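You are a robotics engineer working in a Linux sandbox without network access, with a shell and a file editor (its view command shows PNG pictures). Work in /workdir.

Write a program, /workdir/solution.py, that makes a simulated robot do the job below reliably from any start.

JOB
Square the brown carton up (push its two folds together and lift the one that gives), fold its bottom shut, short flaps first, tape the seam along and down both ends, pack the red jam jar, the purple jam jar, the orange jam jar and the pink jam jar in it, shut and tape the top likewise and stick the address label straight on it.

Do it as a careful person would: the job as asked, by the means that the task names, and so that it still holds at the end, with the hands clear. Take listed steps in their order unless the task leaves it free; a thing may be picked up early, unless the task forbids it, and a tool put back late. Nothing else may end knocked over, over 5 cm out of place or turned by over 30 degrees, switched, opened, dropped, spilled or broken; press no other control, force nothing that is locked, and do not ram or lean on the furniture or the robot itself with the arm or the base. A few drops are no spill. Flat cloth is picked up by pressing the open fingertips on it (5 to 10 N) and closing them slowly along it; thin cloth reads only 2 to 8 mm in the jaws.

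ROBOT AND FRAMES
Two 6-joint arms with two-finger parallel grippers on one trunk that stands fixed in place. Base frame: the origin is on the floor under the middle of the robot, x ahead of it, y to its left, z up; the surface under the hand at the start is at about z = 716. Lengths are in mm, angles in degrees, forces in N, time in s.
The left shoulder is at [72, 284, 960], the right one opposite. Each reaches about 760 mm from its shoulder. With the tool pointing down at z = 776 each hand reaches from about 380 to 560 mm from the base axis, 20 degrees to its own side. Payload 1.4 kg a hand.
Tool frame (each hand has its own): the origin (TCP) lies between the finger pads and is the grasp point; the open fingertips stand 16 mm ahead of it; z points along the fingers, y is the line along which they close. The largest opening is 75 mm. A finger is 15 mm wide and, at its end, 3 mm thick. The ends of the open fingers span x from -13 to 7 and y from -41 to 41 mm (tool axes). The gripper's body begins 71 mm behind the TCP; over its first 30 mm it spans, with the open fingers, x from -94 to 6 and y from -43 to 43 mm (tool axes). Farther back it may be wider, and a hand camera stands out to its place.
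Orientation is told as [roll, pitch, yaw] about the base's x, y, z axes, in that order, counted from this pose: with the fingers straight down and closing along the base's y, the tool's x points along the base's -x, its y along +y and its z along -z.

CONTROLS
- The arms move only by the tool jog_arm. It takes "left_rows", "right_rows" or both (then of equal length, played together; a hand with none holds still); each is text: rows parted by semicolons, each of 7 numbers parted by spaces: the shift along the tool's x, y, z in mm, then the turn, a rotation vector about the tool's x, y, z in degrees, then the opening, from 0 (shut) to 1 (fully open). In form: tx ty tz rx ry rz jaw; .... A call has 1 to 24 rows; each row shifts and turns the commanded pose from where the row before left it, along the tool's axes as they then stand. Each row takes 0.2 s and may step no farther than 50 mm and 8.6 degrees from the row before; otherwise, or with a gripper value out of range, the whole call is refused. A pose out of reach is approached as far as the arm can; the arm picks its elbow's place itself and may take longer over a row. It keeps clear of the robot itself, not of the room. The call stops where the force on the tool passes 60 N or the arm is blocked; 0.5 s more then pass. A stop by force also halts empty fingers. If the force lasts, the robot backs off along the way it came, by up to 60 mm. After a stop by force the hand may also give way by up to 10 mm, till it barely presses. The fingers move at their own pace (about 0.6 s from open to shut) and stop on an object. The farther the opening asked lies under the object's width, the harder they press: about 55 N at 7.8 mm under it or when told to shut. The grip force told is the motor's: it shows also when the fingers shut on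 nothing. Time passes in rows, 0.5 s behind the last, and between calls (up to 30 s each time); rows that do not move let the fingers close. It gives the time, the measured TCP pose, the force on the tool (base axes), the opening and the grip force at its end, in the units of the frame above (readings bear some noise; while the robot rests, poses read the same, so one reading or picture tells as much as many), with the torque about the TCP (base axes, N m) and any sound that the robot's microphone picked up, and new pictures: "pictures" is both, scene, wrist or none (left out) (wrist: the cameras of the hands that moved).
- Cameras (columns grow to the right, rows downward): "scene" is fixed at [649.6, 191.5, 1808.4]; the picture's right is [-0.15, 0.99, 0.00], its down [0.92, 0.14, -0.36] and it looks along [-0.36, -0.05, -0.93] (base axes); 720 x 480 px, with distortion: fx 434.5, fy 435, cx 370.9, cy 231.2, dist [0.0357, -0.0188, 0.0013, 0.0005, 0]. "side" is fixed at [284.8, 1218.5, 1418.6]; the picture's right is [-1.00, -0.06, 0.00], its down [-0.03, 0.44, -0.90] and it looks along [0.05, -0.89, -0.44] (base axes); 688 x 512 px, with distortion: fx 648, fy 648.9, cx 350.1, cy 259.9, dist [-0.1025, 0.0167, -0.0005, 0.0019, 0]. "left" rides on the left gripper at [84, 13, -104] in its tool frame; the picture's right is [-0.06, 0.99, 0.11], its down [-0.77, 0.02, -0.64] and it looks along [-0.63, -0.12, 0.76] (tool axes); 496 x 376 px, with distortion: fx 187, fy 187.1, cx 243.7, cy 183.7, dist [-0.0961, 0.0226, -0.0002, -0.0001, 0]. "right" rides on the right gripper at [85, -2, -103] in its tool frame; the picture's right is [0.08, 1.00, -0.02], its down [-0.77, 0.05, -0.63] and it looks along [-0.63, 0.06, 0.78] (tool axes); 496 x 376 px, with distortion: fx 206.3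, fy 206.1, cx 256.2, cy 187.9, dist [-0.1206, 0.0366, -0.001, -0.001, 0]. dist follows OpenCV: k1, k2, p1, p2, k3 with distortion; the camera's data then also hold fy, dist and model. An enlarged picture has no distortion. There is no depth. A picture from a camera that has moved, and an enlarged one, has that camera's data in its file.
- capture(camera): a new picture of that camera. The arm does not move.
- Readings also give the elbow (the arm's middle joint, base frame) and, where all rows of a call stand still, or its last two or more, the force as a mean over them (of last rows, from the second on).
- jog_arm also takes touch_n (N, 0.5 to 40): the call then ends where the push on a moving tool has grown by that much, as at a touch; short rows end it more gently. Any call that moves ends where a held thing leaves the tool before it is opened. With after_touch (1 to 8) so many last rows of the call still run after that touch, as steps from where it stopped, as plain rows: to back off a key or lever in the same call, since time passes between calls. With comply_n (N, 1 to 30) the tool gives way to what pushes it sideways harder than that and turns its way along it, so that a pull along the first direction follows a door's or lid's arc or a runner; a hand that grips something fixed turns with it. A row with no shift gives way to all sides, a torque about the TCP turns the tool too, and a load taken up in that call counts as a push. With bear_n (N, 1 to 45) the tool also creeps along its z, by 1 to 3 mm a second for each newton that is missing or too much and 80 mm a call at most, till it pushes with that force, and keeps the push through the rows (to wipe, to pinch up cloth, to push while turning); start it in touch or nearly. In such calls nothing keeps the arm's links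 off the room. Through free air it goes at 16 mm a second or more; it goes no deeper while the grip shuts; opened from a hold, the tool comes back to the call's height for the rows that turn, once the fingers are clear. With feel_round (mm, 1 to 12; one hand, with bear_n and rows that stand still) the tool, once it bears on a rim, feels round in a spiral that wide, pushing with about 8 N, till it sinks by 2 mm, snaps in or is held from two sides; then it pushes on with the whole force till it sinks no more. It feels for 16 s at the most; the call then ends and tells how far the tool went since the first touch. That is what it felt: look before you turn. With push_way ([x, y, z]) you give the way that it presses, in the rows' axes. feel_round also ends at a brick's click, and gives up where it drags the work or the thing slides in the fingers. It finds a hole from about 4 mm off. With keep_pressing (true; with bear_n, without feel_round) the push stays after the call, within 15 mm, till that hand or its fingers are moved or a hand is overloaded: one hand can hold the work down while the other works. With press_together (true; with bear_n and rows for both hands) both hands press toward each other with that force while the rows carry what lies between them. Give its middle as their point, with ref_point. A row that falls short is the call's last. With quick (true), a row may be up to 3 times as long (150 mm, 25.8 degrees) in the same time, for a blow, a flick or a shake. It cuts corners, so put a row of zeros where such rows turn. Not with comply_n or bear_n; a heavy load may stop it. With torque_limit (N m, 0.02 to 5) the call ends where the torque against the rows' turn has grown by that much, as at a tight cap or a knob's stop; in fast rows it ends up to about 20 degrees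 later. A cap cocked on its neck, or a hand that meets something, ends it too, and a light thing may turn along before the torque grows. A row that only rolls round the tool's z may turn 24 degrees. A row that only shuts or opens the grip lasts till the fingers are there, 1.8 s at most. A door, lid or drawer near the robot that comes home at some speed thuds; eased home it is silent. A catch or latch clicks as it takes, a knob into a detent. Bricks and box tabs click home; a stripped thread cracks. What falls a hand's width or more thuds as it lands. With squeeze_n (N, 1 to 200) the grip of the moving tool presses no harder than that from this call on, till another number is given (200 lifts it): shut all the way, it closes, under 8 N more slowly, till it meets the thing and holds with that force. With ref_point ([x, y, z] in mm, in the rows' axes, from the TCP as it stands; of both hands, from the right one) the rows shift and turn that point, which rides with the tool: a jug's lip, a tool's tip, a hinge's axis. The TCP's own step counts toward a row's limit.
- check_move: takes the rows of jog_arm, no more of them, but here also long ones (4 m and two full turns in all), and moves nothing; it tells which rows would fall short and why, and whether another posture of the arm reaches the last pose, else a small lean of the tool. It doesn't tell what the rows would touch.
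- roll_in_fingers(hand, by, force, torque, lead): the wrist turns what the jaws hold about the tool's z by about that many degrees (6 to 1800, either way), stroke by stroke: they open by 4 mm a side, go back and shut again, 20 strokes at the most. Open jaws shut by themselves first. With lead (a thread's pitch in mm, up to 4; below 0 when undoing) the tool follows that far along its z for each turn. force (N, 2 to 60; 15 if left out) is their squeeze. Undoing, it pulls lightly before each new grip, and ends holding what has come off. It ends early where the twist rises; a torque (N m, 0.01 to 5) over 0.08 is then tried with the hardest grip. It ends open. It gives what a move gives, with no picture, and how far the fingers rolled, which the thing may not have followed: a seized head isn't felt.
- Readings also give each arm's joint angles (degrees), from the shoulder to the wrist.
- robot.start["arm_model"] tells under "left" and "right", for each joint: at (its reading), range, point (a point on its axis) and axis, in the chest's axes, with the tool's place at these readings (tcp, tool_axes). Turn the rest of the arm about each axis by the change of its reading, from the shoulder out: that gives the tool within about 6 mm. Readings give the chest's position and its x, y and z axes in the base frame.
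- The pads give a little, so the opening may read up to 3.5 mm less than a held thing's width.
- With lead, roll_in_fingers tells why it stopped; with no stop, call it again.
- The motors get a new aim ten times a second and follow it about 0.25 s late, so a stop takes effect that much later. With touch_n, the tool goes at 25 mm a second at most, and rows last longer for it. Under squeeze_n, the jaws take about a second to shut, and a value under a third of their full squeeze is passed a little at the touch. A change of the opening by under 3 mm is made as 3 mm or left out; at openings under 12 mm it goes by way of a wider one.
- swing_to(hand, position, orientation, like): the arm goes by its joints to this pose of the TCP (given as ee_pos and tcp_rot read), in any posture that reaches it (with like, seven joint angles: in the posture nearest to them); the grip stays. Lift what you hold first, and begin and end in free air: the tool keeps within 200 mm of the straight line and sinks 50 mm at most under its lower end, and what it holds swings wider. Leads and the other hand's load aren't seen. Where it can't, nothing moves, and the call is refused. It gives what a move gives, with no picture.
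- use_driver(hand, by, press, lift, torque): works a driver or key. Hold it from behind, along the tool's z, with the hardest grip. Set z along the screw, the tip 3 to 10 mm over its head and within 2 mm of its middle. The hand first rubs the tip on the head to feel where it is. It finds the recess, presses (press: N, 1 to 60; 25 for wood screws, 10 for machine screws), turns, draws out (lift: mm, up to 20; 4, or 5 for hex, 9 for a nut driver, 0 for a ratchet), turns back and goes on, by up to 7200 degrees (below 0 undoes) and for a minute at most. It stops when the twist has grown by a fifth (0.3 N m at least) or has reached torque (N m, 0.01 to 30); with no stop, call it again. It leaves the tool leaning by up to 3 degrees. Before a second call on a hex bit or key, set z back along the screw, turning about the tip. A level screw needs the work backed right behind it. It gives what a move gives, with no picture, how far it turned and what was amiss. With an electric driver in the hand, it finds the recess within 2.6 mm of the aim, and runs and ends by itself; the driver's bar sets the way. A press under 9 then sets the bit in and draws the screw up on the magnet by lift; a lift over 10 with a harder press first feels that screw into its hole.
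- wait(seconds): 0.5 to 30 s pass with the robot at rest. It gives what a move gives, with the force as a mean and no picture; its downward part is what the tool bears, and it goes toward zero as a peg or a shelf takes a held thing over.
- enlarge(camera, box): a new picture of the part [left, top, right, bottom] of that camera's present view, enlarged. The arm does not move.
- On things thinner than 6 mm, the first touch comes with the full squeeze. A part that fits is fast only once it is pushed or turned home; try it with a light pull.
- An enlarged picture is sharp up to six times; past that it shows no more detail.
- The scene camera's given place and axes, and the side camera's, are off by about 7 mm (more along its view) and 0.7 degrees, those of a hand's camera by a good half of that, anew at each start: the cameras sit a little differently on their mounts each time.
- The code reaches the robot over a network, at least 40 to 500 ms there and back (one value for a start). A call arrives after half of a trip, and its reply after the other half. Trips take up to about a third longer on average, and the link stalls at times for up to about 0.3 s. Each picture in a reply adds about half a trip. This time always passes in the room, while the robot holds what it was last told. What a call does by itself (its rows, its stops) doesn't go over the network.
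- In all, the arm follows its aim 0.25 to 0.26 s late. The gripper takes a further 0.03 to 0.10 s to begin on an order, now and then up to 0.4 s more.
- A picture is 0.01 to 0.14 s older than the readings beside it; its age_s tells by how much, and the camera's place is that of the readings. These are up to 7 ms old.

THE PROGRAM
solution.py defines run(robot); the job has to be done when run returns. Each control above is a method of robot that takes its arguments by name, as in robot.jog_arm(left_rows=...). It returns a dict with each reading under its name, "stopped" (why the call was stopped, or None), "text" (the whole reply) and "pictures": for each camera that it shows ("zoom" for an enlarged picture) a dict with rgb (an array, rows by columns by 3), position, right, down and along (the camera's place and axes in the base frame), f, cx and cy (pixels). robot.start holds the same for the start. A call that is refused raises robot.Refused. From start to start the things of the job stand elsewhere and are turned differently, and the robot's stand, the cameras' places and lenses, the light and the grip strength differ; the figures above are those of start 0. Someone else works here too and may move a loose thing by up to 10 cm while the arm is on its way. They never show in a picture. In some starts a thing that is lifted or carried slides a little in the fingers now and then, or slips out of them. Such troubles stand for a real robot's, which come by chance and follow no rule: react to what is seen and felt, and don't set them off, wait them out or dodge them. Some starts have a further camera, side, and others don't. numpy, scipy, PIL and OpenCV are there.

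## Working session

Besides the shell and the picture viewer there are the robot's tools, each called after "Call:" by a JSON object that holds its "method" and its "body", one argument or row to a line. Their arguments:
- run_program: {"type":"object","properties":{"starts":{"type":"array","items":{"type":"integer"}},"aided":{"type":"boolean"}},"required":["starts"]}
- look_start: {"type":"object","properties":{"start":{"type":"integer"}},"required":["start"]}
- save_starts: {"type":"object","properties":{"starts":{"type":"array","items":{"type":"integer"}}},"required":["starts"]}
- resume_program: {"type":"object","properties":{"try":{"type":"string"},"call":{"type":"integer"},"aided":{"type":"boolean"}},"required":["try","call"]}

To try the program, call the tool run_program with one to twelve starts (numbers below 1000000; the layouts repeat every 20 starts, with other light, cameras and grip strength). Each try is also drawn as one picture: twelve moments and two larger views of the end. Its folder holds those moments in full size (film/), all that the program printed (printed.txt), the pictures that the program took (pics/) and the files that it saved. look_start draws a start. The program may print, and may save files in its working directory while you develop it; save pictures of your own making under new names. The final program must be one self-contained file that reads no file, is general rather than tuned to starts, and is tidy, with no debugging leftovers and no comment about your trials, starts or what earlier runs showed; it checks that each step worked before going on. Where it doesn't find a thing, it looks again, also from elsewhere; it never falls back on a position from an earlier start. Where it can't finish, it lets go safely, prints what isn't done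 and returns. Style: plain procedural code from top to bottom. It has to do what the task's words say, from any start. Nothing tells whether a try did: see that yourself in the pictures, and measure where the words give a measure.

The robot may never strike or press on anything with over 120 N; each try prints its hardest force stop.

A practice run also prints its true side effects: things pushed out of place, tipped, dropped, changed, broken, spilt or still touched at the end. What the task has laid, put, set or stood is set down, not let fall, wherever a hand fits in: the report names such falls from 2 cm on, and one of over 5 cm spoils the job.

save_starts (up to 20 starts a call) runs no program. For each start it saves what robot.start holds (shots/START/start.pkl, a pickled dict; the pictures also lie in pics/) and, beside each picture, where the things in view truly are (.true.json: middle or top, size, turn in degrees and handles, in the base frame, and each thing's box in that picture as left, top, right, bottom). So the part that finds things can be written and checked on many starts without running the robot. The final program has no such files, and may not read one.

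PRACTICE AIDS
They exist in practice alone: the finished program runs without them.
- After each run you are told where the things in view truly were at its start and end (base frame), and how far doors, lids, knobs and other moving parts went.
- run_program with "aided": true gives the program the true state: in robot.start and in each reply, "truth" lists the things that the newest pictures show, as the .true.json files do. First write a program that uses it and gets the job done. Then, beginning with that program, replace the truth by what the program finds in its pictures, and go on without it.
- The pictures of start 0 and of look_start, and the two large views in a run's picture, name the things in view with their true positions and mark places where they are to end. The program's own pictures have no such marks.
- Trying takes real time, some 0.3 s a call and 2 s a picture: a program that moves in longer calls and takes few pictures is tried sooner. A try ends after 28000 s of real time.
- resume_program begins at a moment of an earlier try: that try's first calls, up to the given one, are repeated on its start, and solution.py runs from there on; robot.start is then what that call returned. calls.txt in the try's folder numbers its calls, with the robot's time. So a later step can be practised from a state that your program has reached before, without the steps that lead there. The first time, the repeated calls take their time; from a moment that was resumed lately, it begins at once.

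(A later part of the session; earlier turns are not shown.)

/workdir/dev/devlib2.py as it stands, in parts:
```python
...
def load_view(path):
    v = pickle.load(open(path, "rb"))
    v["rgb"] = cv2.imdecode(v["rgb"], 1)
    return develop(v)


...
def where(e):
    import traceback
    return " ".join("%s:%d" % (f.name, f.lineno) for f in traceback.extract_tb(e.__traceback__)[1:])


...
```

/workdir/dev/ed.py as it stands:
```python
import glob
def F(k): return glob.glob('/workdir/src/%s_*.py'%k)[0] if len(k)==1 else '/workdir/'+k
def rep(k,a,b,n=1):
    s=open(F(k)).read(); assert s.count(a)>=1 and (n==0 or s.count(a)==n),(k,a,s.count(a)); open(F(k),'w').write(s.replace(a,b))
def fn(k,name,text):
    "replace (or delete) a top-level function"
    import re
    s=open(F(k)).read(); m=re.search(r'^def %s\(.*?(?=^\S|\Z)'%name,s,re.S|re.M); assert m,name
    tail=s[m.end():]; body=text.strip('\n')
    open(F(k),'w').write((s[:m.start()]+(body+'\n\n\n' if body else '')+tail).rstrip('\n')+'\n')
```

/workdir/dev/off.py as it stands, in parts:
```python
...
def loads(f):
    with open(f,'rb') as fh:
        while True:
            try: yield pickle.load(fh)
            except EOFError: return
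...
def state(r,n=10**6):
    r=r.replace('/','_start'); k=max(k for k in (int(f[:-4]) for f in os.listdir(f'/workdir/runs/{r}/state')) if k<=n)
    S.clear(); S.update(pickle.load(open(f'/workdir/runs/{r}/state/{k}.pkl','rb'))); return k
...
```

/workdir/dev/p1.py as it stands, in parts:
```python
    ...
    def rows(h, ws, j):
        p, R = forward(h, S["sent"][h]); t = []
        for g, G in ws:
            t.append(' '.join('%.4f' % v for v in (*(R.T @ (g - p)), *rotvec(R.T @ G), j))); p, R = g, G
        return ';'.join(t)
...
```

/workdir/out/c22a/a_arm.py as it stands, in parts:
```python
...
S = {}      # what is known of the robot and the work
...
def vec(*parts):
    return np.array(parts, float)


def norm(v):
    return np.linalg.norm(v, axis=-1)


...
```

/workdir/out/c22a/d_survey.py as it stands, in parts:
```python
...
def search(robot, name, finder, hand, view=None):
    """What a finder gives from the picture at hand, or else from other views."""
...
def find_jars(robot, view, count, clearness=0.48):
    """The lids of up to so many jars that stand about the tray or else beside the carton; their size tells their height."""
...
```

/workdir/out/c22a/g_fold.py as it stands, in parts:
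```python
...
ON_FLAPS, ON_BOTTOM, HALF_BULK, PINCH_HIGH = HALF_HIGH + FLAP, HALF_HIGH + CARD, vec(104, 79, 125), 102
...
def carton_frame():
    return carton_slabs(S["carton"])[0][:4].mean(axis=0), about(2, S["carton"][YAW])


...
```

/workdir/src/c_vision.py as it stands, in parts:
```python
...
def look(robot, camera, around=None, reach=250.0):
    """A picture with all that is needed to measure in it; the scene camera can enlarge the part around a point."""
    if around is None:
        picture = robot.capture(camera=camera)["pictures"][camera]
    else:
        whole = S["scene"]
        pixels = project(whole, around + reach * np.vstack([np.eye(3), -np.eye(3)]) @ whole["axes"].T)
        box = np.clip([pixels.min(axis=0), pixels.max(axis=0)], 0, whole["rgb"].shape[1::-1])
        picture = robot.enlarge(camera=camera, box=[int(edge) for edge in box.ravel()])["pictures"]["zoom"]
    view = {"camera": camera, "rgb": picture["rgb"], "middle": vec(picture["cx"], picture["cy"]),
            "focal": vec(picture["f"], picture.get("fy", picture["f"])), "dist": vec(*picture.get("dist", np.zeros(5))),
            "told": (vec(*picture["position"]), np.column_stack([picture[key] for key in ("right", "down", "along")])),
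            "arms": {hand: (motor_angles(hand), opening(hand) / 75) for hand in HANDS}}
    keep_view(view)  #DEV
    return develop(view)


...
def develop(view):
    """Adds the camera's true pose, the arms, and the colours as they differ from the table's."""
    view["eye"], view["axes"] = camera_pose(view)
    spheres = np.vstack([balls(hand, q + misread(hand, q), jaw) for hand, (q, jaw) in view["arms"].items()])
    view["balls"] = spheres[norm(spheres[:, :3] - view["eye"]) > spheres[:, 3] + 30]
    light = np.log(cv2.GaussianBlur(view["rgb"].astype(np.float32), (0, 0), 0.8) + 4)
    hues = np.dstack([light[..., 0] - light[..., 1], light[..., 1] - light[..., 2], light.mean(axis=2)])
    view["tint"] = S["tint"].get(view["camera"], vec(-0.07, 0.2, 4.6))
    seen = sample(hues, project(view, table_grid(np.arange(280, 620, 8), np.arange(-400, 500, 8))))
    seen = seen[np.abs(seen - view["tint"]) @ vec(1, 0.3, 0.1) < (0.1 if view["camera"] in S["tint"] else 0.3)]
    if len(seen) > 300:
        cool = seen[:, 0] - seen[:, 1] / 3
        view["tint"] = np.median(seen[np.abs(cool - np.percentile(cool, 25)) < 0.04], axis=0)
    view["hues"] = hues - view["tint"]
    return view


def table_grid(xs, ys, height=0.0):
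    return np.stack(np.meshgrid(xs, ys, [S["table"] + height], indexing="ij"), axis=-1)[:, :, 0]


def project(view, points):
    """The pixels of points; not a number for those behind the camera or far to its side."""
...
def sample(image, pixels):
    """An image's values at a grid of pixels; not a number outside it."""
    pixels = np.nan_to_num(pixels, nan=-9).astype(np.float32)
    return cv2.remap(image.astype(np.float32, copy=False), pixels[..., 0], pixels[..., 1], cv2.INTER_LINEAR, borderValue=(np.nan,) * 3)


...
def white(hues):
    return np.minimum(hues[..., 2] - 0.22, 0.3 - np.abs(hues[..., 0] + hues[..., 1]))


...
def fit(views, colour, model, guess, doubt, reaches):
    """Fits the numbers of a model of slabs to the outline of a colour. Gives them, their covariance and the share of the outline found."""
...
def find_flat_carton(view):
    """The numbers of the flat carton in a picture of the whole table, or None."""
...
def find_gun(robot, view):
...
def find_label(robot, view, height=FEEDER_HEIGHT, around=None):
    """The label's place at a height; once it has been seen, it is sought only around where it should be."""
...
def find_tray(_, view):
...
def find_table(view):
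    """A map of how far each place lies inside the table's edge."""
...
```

```bash
cd /workdir && cat > /tmp/e.py <<'E'
exec(open('/workdir/dev/ed.py').read())
rep('c','''    view["tint"] = S["tint"].get(view["camera"], vec(-0.07, 0.2, 4.6))
    seen = sample(hues, project(view, table_grid(np.arange(280, 620, 8), np.arange(-400, 500, 8))))
    seen = seen[np.abs(seen - view["tint"]) @ vec(1, 0.3, 0.1) < (0.1 if view["camera"] in S["tint"] else 0.3)]
    if len(seen) > 300:
        cool = seen[:, 0] - seen[:, 1] / 3
        view["tint"] = np.median(seen[np.abs(cool - np.percentile(cool, 25)) < 0.04], axis=0)
    view["hues"] = hues - view["tint"]
    return view
''','''    view["tint"] = table_tint(view["camera"], sample(hues, project(view, table_grid(np.arange(280, 620, 8), np.arange(-400, 500, 8)))))
    view["hues"] = hues - view["tint"]
    return view


def table_tint(camera, seen):
    """The table's colour, which is the greenest of those seen on it; sought widely while a camera's colour cast is not known."""
    tint = S["tint"].get(camera, vec(-0.07, 0.2, 4.6))
    for width, share in [(0.1, 25)] if camera in S["tint"] else [(0.7, 10), (0.3, 25)]:
        some = seen[np.abs(seen - tint) @ vec(1, 0.3, 0.1) < width]
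        if len(some) > 300:
            warmth = some[:, 0] - some[:, 1] / 3
            tint = np.median(some[np.abs(warmth - np.percentile(warmth, share)) < 0.04], axis=0)
    return tint
''')
E
python3 /tmp/e.py; cat > /tmp/t.py <<'E'
exec(open('/workdir/dev/off.py').read())
def cast(rgb,k,j=None):
    j=k if j is None else j
    lin=(rgb/255.)**2.2*np.exp(2.2*vec(k,0,-j)); lin=np.where(lin>.8,.8+.2*np.tanh((lin-.8)/.2),lin) if k or j else lin
    return (255*lin**(1/2.2)).round().clip(0,255).astype(np.uint8)
def old(camera,seen):
    t=vec(-0.07,0.2,4.6); seen=seen[np.abs(seen-t)@vec(1,.3,.1)<.3]
    if len(seen)>300:
        c=seen[:,0]-seen[:,1]/3; t=np.median(seen[np.abs(c-np.percentile(c,25))<.04],axis=0)
    return t
new=table_tint
T=pickle.load(open('/tmp/tints.pkl','rb')); R=[]
for s,(r,tt) in list(T.items())[-45:]:
    state(r); S['tint']={}
    for f in sorted(glob.glob('/workdir/runs/%s/views/*.pkl'%r))[:28]:
        if int(f.split('/')[-1].split('_')[0]) in (5,6): continue
        table_tint=old; v=load_view(f); a=v['tint']; table_tint=new; row=[a,develop(v)['tint']]
        for k in (.3,-.3): row.append(develop(dict(v,rgb=cast(v['rgb'],k)))['tint']-(k,k,0))
        R.append([np.abs(x-tt[v['camera']])@vec(1,.3,0) for x in row])
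R=np.array(R); print(len(R),(R>.06).sum(0),(R>.12).sum(0),np.median(R,0)*100)
E
python3 /tmp/t.py
```

```text
1171 [ 4  5 23  6] [ 0  3 20  6] [0.4 0.4 1.4 1.7]
```

```bash
cd /workdir && ls runs/110_start124/views | sed -n '26,60p' | tr '\n' ' '; head -50 runs/110_start124/log.txt | grep -v sight | cut -c1-150; grep -E "calib|\] (gun|label|tray|lid|jams|LID)" runs/110_start124/log.txt | cut -c1-110 | head -32; grep -E "\] label" runs/110_start124/log.txt
```

```text
051_right.pkl 054_left.pkl 055_right.pkl 060_scene.pkl 061_scene.pkl 062_scene.pkl 063_scene.pkl 065_scene.pkl 067_scene.pkl 068_scene.pkl 078_scene.pkl 080_scene.pkl 084_scene.pkl 087_scene.pkl 090_scene.pkl 092_scene.pkl 098_scene.pkl 101_scene.pkl 108_scene.pkl 111_scene.pkl 120_scene.pkl 124_scene.pkl 133_scene.pkl 134_left.pkl 135_right.pkl 137_scene.pkl 138_left.pkl 139_right.pkl 149_scene.pkl 150_left.pkl 151_right.pkl 153_scene.pkl 154_left.pkl 155_right.pkl 171_scene.pkl [0] ===== 0 find the things 0
[55] calib (320.2,46.3,730.8,-89.6) (1,1,2,1,1,1,2,1,2,1,18,1,3,1,1,1,1,1,1,1,1,1,2,2,1) scale 1.006 (0.4,0.0,0.5,1.9,3.0,-2.6,10.4,7.4,-1.7,0.1,-0.8,
[55] calib (320.2,46.3,730.8,-89.6) (1,1,2,1,1,1,2,1,2,1,18,1,3,1,1,1,1,1,1,1,1,1,2,2,1) scale 1.006 (0.4,0.0,
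[55] calib (320.1,46.4,730.9,-89.6) (2,1,2,1,1,1,2,1,2,1,19,1,3,1,2,1,1,1,1,1,1,1,1,2,1) scale 1.006 (0.3,0.0,
[61] gun (368.9,244.6,3.0) 0.88 0.91 0.14
[62] label (428.7,411.4,-7.4) 0.91 1.00
[62] tray (0.88,276.00,-384.00,-6.00,188.00)
[63] lid  0.78 (226.0,-348.0,801.1,25.5)
[63] lid  0.77 (306.0,-342.0,801.1,26.0)
[63] lid  0.76 (228.0,-416.0,801.1,25.5)
[63] lid  0.74 (296.0,-417.0,801.1,26.0)
[68] gun (368.9,244.6,3.0) 0.88 0.91 0.14
[211] gun (290.8,332.0,-93.1) 0.77 0.95 0.17
[279] tray (0.88,276.00,-384.00,-6.00,188.00)
[280] lid  0.78 (226.0,-348.0,801.1,25.5)
[280] lid  0.76 (306.0,-342.0,801.1,26.0)
[280] lid  0.76 (228.0,-416.0,801.1,25.5)
[280] lid  0.74 (296.0,-417.0,801.1,26.0)
[288] jams (226,-344)(69,150,-105)54 (305,-338)(33,0,-100)69 (228,-412)(85,35,-115)40 (295,-413)(79,39,-84)74 
[290] LID 0.85 (226.7,-415.0,807.8,25.3)
[309] LID 0.81 (425.6,1.9,808.1,25.5)
[311] tray (0.90,276.00,-384.00,-6.00,188.00)
[312] lid  0.76 (306.0,-342.0,801.1,26.0)
[312] lid  0.74 (296.0,-417.0,801.1,26.0)
[312] lid  0.72 (226.0,-348.0,801.1,26.0)
[322] jams (305,-338)(34,-9,-98)81 (295,-413)(107,45,-95)60 (226,-344)(71,175,-96)64 (1.92,2.62)
[324] LID 0.73 (303.1,-344.1,808.5,25.3)
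[343] LID 0.66 (464.7,-50.8,809.4,26.0)
[347] tray (0.89,276.00,-384.00,-6.00,188.00)
[348] lid  0.72 (296.0,-417.0,801.1,26.0)
[348] lid  0.71 (226.0,-349.0,801.1,25.5)
[356] jams (295,-413)(79,36,-79)78 (226,-345)(70,158,-73)81 (1.10,3.45)
[358] LID 0.76 (222.7,-348.4,807.8,24.8)
[377] LID 0.83 (352.2,-49.8,808.1,25.5)
[62] label (428.7,411.4,-7.4) 0.91 1.00
[560] label (428.7,411.4,-7.4) 0.92 1.00
[560] label grasp (50,1) take 44: 20 lay (-1,34) 20
[563] label (428.9,411.4,-7.5) 0.71 0.97
[593] label (384.0,-23.4,35.9) 0.95 1.00
```

```bash
cd /workdir && cat > dev/cast.py <<'E'
exec(open('/workdir/dev/off.py').read())
def cast(rgb,k,j,b=0):
    if not (k or j or b): return rgb
    x=(rgb/255.)**2.2
    lin=np.where(x>.8,.8+.2*np.arctanh(np.minimum((x-.8)/.2,.98).clip(0)),x)*np.exp(2.2*(vec(k,0,-j)+b)); lin=np.where(lin>.8,.8+.2*np.tanh((lin-.8)/.2),lin)
    return (255*lin**(1/2.2)).round().clip(0,255).astype(np.uint8)
L=[]
def log(*a): L.append(' '.join(map(str,a)))
def one(r):
    out=[r]; txt=open('/workdir/runs/%s/log.txt'%r).read()
    n=int(re.search(r'\[(\d+)\] gun',txt).group(1)); m=int(re.findall(r'\[(\d+)\] label \(',txt)[-1])
    fs={int(f.split('/')[-1].split('_')[0]):f for f in glob.glob('/workdir/runs/%s/views/*.pkl'%r)}
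    base=None
    for c in CASTS:
        def V(i):
            v=pickle.load(open(fs[i],'rb')); v['rgb']=cast(cv2.imdecode(v['rgb'],1),*c); return develop(v)
        def zoom(i): globals()['look']=lambda *a:V(i)
        state(r,n+5); S['tint']={}; res={}
        res['flat']=find_flat_carton(V(3)); S['tint']={'scene':V(4)['tint']}; t=S['tint']
        v=V(n-1); S['on table']=find_table(v); res['table']=vec((S['on table']>0).sum()/500)
        zoom(n); res['gun']=find_gun(0,v); zoom(n+1); S.pop('label'); res['label']=find_label(0,v); res['tray']=find_tray(0,v)
        if res['tray'] is not None: res['tray']=res['tray'][:2]/3
        zoom(n+2); l=find_jars(0,v,4); res['jars']=np.mean(l,0) if len(l)==4 else None
        state(r); S['tint']=t; zoom(m)
        k=max(i for i in fs if i<m-1 and 'scene' in fs[i] and V(i)['dist'].any()) if 0 else next(i for i in range(m-1,0,-1) if i in fs and 'scene' in fs[i] and V(i)['dist'].any())
        res['end']=find_label(0,V(k),2*ON_BOTTOM,carton_frame()[0])
        if base is None: base=res; continue
        bad=[k+(':none' if x is None else ':%.0f'%np.abs(x-base[k]).max()) for k,x in res.items() if base[k] is not None and (x is None or np.abs(x-base[k]).max()>3)]
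        out.append('| '+' '.join(bad))
    return ' '.join(out)
CASTS=[(0,0,0),(.28,.28,0),(-.28,-.28,0),(0,0,.35),(0,0,-.5)]
if __name__=='__main__':
    import multiprocessing as mp
    cv2.setNumThreads(0)
    for o in mp.Pool(4).imap(one,[d.split('/')[-1] for p in sys.argv[1:] for d in sorted(glob.glob('/workdir/runs/%s*'%p))]): print(o,flush=True)
E
nproc; time python3 dev/cast.py 110_ 100_
```

```text
2
110_start121 |  |  |  | 
110_start122 | end:none |  | flat:550 | 
110_start123 |  |  |  | 
110_start124 |  |  |  | 
110_start125 |  |  |  | 
110_start126 |  |  |  | 
110_start127 |  |  |  | 
110_start128 |  |  |  | 
110_start129 | label:none end:none |  |  | 
110_start130 | label:none end:none |  |  | 
110_start132 | label:none end:none |  |  | 
110_start133 |  |  |  | 
100_start110 |  |  |  | 
100_start112 | end:none |  | end:none | 
100_start113 |  |  |  | 
100_start114 |  |  |  | 
100_start115 | end:none |  |  | 
100_start116 |  |  |  | 
100_start117 |  |  |  | 
100_start118 |  |  |  | 
100_start119 | end:none |  |  | 
100_start120 |  |  |  | 
100_start131 | end:none |  | label:none | 
100_start140 |  |  |  | 
real	2m7.571s
user	3m15.070s
sys	0m52.895s
```

```bash
cd /workdir && sed -i 's/    return np.minimum(hues\[..., 2\] - 0.22, 0.3 - np.abs(hues\[..., 0\] + hues\[..., 1\]))/    return np.minimum(hues[..., 2] - 0.22, 0.3 - hues[..., 0] - hues[..., 1])/' src/c_vision.py && grep -A1 "^def white" src/c_vision.py && sed -i 's/Pool(4)/Pool(2)/' dev/cast.py && python3 dev/cast.py 110_start122 110_start129 110_start13[02] 100_start11[259] 100_start131; cat > /tmp/t.py <<'E'
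__name__='x'
exec(open('/workdir/dev/cast.py').read())
ims=[]
for r in ('110_start122','100_start131','100_start112'):
    state(r); print(S['tint']['scene']*100)
    v=load_view('/workdir/runs/%s/views/003_scene.pkl'%r)
    ims.append(np.vstack([cv2.resize(x,(480,330)) for x in (v['rgb'],cast(v['rgb'],0,0,.35))]))
Image.fromarray(np.hstack(ims)).save('/workdir/out/a.png')
E
python3 /tmp/t.py
```

```text
def white(hues):
    return np.minimum(hues[..., 2] - 0.22, 0.3 - hues[..., 0] - hues[..., 1])
110_start122 |  |  | flat:550 | 
110_start129 |  |  |  | 
110_start130 |  |  |  | 
110_start132 |  |  |  | 
100_start112 | end:none |  | end:none | 
100_start115 |  |  |  | 
100_start119 |  |  |  | 
100_start131 |  |  | label:none | 
[ -7.1  27.4 450. ]
[ -7.4  17.1 479. ]
[  3.2   9.7 468.9]
```

View /workdir/out/a.png

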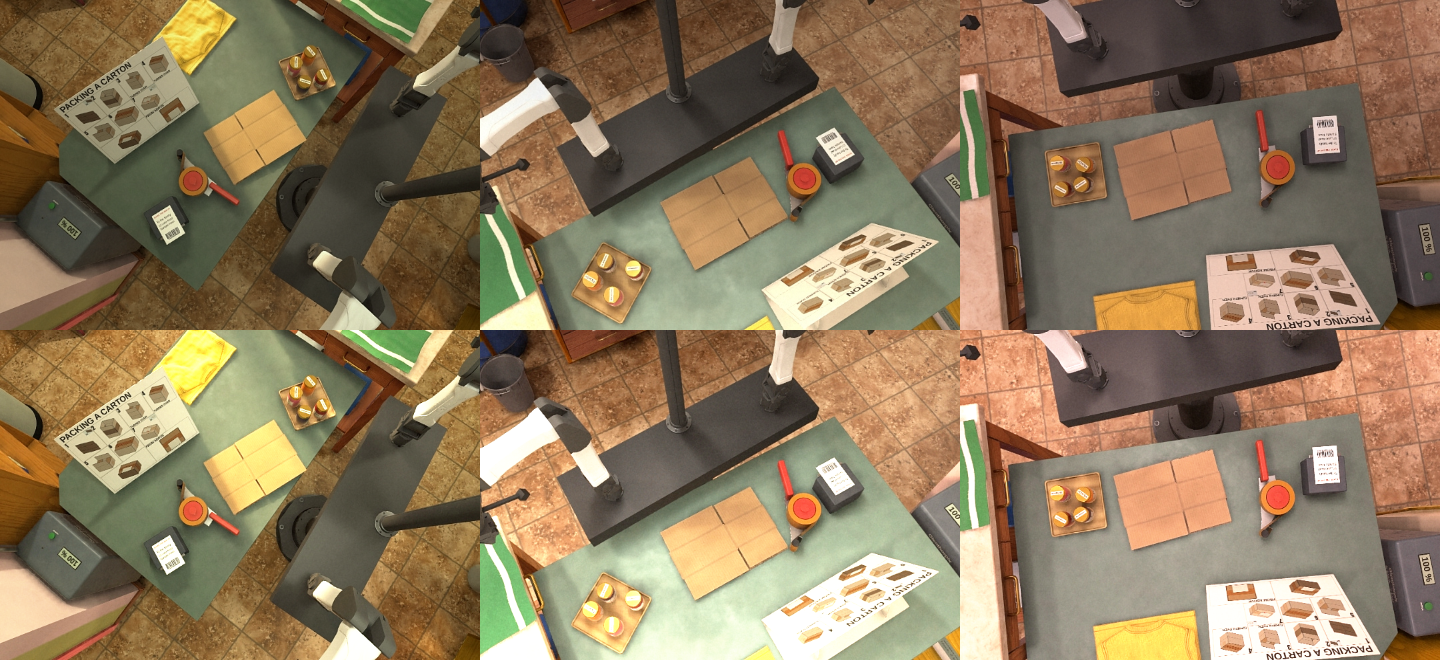

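```bash
cd /workdir && cat > dev/cast2.py <<'E'
__name__='x'
exec(open('/workdir/dev/cast.py').read())
__name__='__main__'
def two(r):
    state(r); t0=dict(S['tint']); out=[r,fm([t0[c][2] for c in t0],1)]
    F=list(loads('/workdir/runs/%s/fits.pkl'%r))[::3]
    for c in CASTS:
        S['tint']={k:t+vec(c[0],c[1],c[2]+(c[0]-c[1])/3) for k,t in t0.items()}; sh=[]; bad=0
        for vs,guess,doubt,numbers,_ in F:
            V=[]
            for n,cam in vs:
                v=pickle.load(open('/workdir/runs/%s/views/%03d_%s.pkl'%(r,n,cam),'rb')); v['rgb']=cast(cv2.imdecode(v['rgb'],1),*c); V.append(develop(v))
            x,cov,share=fit(V,brown,carton_slabs,numbers+(doubt>0)*np.r_[5,5,0,2,np.zeros(11)],doubt,(24,14,8,5,4))
            sh.append(share); bad+=norm((x-numbers)[:2])>4 or share<.55
        out.append('| %.2f %d'%(np.mean(sh),bad))
    return ' '.join(out)
import multiprocessing as mp
cv2.setNumThreads(0); CASTS=CASTS[:4]
for o in mp.Pool(2).imap(two,[d.split('/')[-1] for p in sys.argv[1:] for d in sorted(glob.glob('/workdir/runs/%s*'%p))]): print(o,flush=True)
E
export OMP_NUM_THREADS=1 OPENBLAS_NUM_THREADS=1; time python3 dev/cast2.py 110_start12[1279] 100_start112 100_start131 099_start109 099_start106
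python3 - <<'E'
exec(open('/workdir/dev/ed.py').read())
rep('c','''    view["hues"] = hues - view["tint"]
    return view
''','''    view["hues"] = hues = hues - view["tint"]
    # Where red is overexposed, it is judged by the other two colours.
    hues[..., 0] = np.maximum(hues[..., 0], np.where(view["rgb"][..., 0] > 244, np.minimum(1.5 * hues[..., 1], 0.35), -np.inf))
    return view
''')
E
python3 dev/cast2.py 110_start12[1279] 100_start112 100_start131 099_start109 099_start106; python3 dev/cast.py 110_start122 110_start129 110_start13[02] 100_start11[259] 100_start131
```

```text
110_start121 (5.1,4.8,4.7) | 0.91 0 | 0.91 0 | 0.92 0 | 0.91 0
110_start122 (4.7,4.5,4.5) | 0.87 0 | 0.87 1 | 0.87 0 | 0.82 1
110_start127 (4.8,4.7,4.6) | 0.92 0 | 0.92 0 | 0.92 0 | 0.92 0
110_start129 (4.9,4.7,4.8) | 0.90 0 | 0.89 0 | 0.90 0 | 0.89 0
100_start112 (4.8,4.8,4.7) | 0.86 1 | 0.86 1 | 0.87 0 | 0.86 2
100_start131 (5.1,4.7,4.8) | 0.95 0 | 0.95 0 | 0.95 0 | 0.95 0
099_start109 (5.0,4.9,4.9) | 0.93 0 | 0.88 0 | 0.93 0 | 0.83 1
099_start106 (5.1,4.8,4.8) | 0.94 0 | 0.94 0 | 0.93 0 | 0.88 0
110_start121 (5.1,4.8,4.7) | 0.91 0 | 0.91 0 | 0.92 0 | 0.91 0
110_start122 (4.7,4.5,4.5) | 0.87 0 | 0.86 0 | 0.87 0 | 0.86 0
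110_start127 (4.8,4.7,4.6) | 0.92 0 | 0.92 0 | 0.92 0 | 0.92 0
110_start129 (4.9,4.7,4.8) | 0.90 0 | 0.89 0 | 0.90 0 | 0.89 0
100_start112 (4.8,4.8,4.7) | 0.86 1 | 0.86 1 | 0.87 0 | 0.86 1
100_start131 (5.1,4.7,4.8) | 0.95 0 | 0.95 0 | 0.95 0 | 0.94 0
099_start109 (5.0,4.9,4.9) | 0.93 0 | 0.93 0 | 0.93 0 | 0.93 0
099_start106 (5.1,4.8,4.8) | 0.94 0 | 0.93 0 | 0.93 0 | 0.92 0
110_start122 |  |  |  | 
110_start129 |  |  |  | 
110_start130 |  |  |  | 
110_start132 |  |  |  | 
100_start112 | end:none |  | end:none | 
100_start115 |  |  |  | 
100_start119 |  |  |  | 
100_start131 |  |  | label:none | 
real	0m31.325s
user	0m55.870s
sys	0m4.159s
```

```bash
cd /workdir && python3 - <<'E'
from PIL import Image
W,H=160,112
im=Image.new('RGB',(W*10,H*6))
for i in range(20):
    for k,c in enumerate(('scene','left','right')):
        im.paste(Image.open('/workdir/shots/%d/pics/000_%s.png'%(1000+i,c)).convert('RGB').resize((W,H),Image.LANCZOS),(i%10*W,(i//10*3+k)*H))
im.save('/workdir/out/a.png')
E
cat dev/vz.py | head -30; ls runs/117_start141 runs/117_start141/film
```

```text
# usage: vz.py cols width half run:call[,call...] ...   (crops of kept views round the carton -> out/a.png)
exec(open('/workdir/dev/off.py').read())
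from PIL import ImageDraw
cols,w,half=map(int,sys.argv[1:4]); ims=[]
for a in sys.argv[4:]:
    r,cs=a.split(':')
    for c in cs.split(','):
        state(r,int(c))
        for f in glob.glob('/workdir/runs/%s/views/%03d_*'%(r.replace('/','_start'),int(c))):
            v=pickle.load(open(f,'rb')); i=Image.fromarray(cv2.imdecode(v['rgb'],1)); v['rgb']=np.array(i); develop(v)
            m=carton_frame()[0]+40*UP; u=project(v,np.array([m,m+half*Y,m+half*X])); u=u[0] if isinstance(u,tuple) else u; h=max(norm(u[1:,:2]-u[0,:2])); x,y=u[0][:2]
            i=i.crop((int(x-h),int(y-h),int(x+h),int(y+h))).resize((w,w),Image.LANCZOS)
            ImageDraw.Draw(i).text((3,3),r+' '+c,fill=(255,255,0)); ims.append(i)
rows=[ims[k:k+cols] for k in range(0,len(ims),cols)]
M=Image.new('RGB',(w*cols,w*len(rows)))
for j,r in enumerate(rows):
    for k,i in enumerate(r): M.paste(i,(k*w,j*w))
M.save('/workdir/out/a.png')
runs/117_start141:
calls.txt
film
film.png
pics
printed.txt
solution.py

runs/117_start141/film:
00_0s.png
01_52s.png
02_95s.png
03_164s.png
04_276s.png
05_425s.png
06_647s.png
07_756s.png
08_937s.png
09_1031s.png
10_1068s.png
11_1151s.png
```

View /workdir/out/a.png

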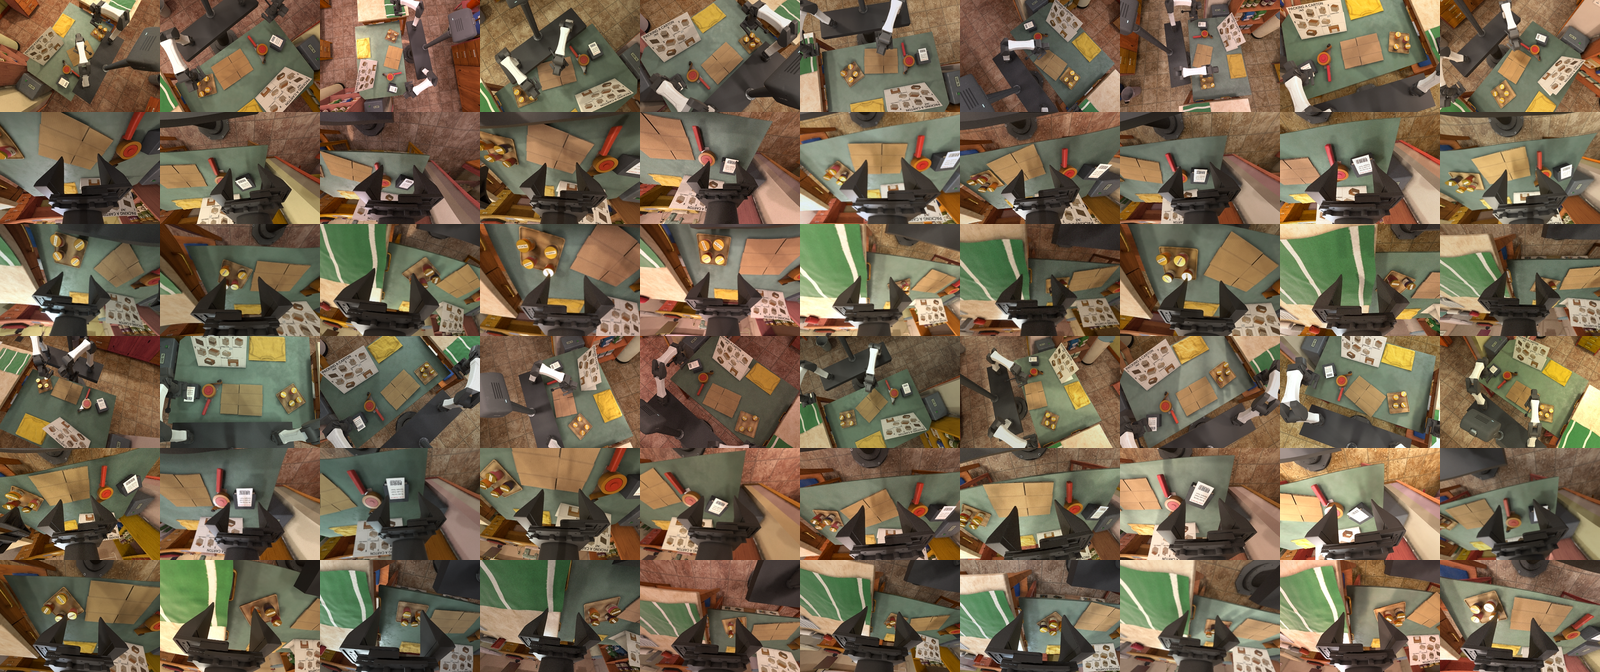

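```bash
cd /workdir && cat > dev/ver2.py <<'E'
# usage: ver2.py RUN starts... : bottom taped (scene,left,right), jars, top taped (scene, right), end -> out/a.png
import sys,glob,json,re,numpy as np
from PIL import Image,ImageDraw
run=sys.argv[1]; rows=[]; w=200
for s in sys.argv[2:]:
    d='/workdir/runs/%s_start%s/'%(run,s); P=[f for f in sorted(glob.glob(d+'pics/*.png'),key=lambda f:int(f.split('/')[-1].split('_')[0])) if '/000_' not in f]
    seq='';F=[];t0=0
    for l in open(d+'calls.txt'):
        m=re.match(r'(\d+) ([\d.]+) s (\w+)',l)
        if not m: continue
        t=float(m[2]); c=m[3]; f=None; ch='.'
        if c in('capture','enlarge') and P: f=P.pop(0); ch=f.split('_')[-1][0]
        if c=='wait': ch='3' if 2.9<t-t0<5 else '6' if 5.9<t-t0<9 else '.'
        seq+=ch;F.append(f);t0=t
    tri=[m.start() for m in re.finditer('zlr',seq)]; a=seq.rfind('3'); b=seq.find('6',a); e=seq.rfind('6')
    try:
        bot=[i for i in tri if i<a][-2]; jar=[i for i in tri if i>seq.rfind('s',0,b)][0]; top=[i for i in tri if i>e][-1]; end=seq.rfind('sz')+1
    except IndexError: print(s,'incomplete'); continue
    def crop(i,z,half=135,h=850):
        J=json.load(open(F[z][:-3]+'json')); W,H=Image.open(F[z]).size
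        r=np.array(J['along'])+np.array(J['right'])*(W/2-J['cx'])/J['f']+np.array(J['down'])*(H/2-J['cy'])/J['f']; p=np.array(J['position']); p=p+r*(h-p[2])/r[2]+(0,0,25)
        J=json.load(open(F[i][:-3]+'json')); q=p-J['position']; dep=q@J['along']; x=J['cx']+J['f']*(q@J['right'])/dep; y=J['cy']+J['f']*(q@J['down'])/dep; k=J['f']*half/dep
        im=Image.open(F[i]).convert('RGB').crop((int(x-k),int(y-k),int(x+k),int(y+k))).resize((w,w),Image.LANCZOS); ImageDraw.Draw(im).text((3,3),s+' '+F[i].split('/')[-1][:5],fill=(255,255,0)); return im
    rows.append([crop(bot,bot,150,840),crop(bot+1,bot,150,840),crop(bot+2,bot,150,840),crop(jar,jar,150,790),crop(top,top,150,770),crop(top+1,top,150,770),crop(top+2,top,150,770),crop(end,end,150,770)])
M=Image.new('RGB',(w*8,w*len(rows)))
for j,r in enumerate(rows):
    for k,i in enumerate(r): M.paste(i,(k*w,j*w))
M.save('/workdir/out/a.png')
E
python3 dev/ver2.py 117 141 142 143 144 145 146
```

```text
(no output)
```

View /workdir/out/a.png

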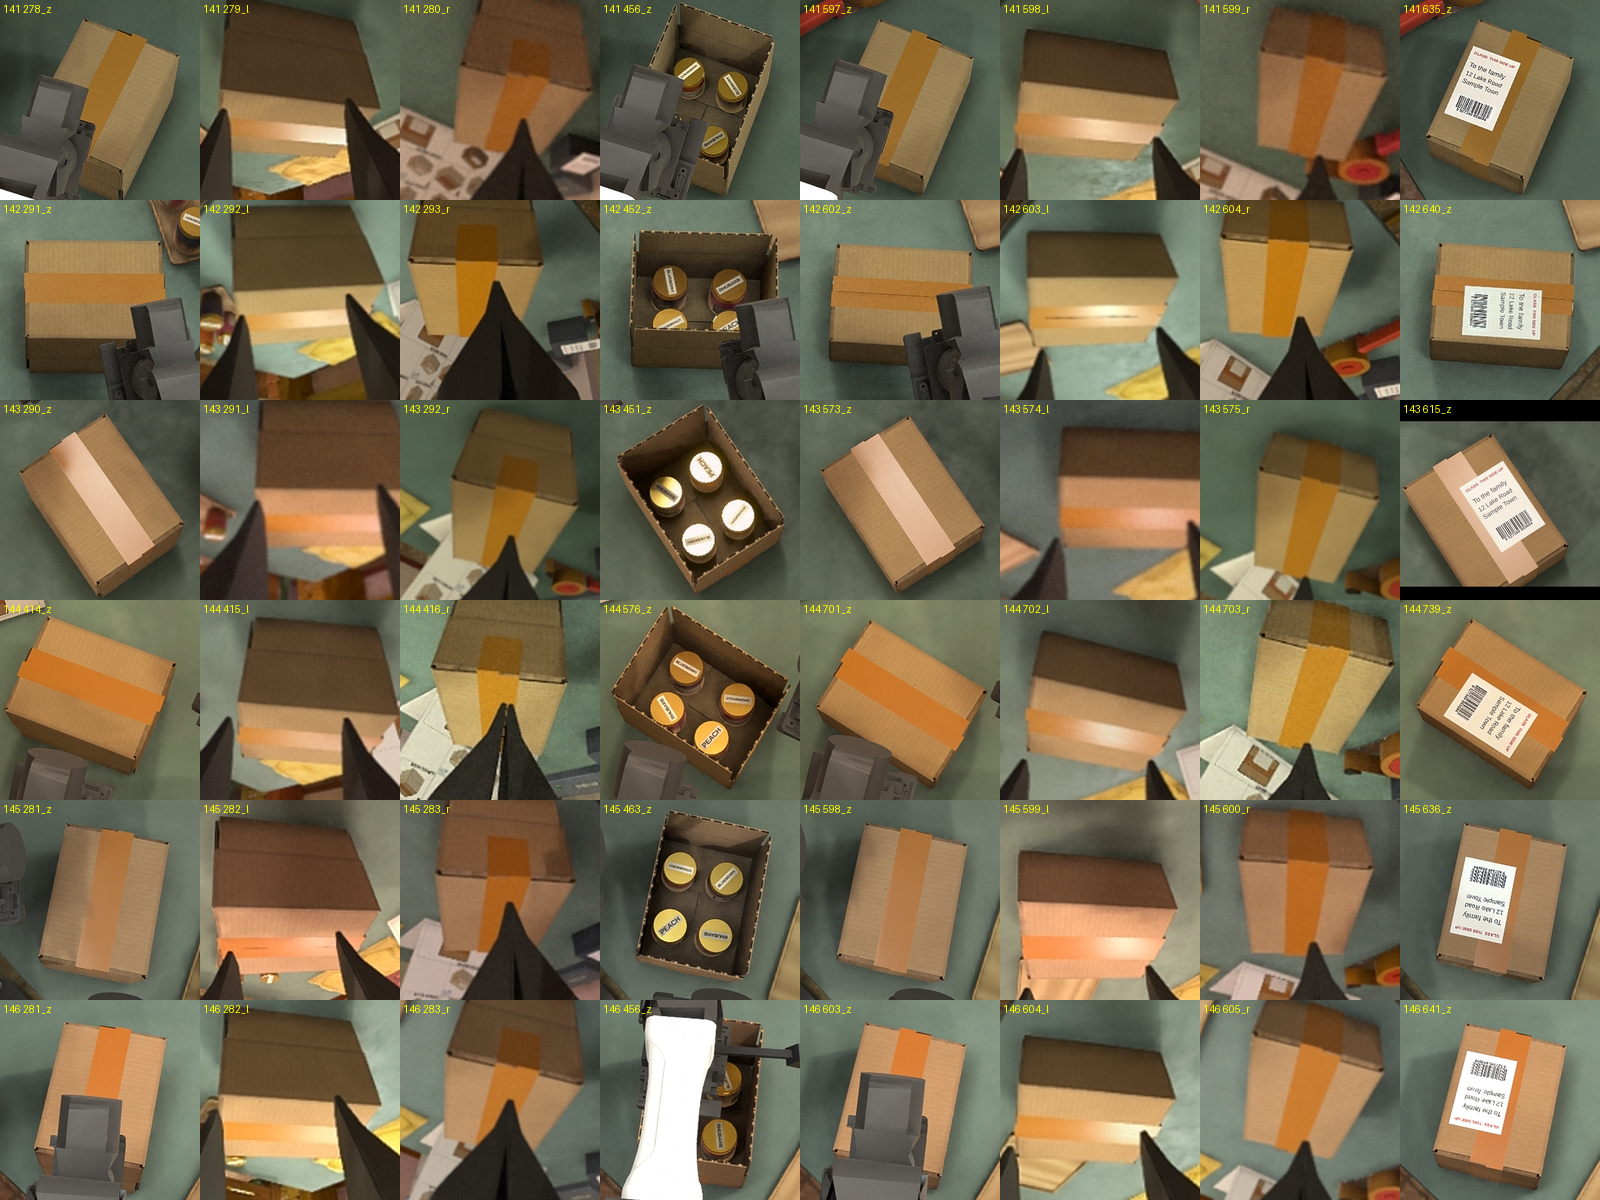

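```bash
cd /workdir && ./mk
```

```text
(no output)
```

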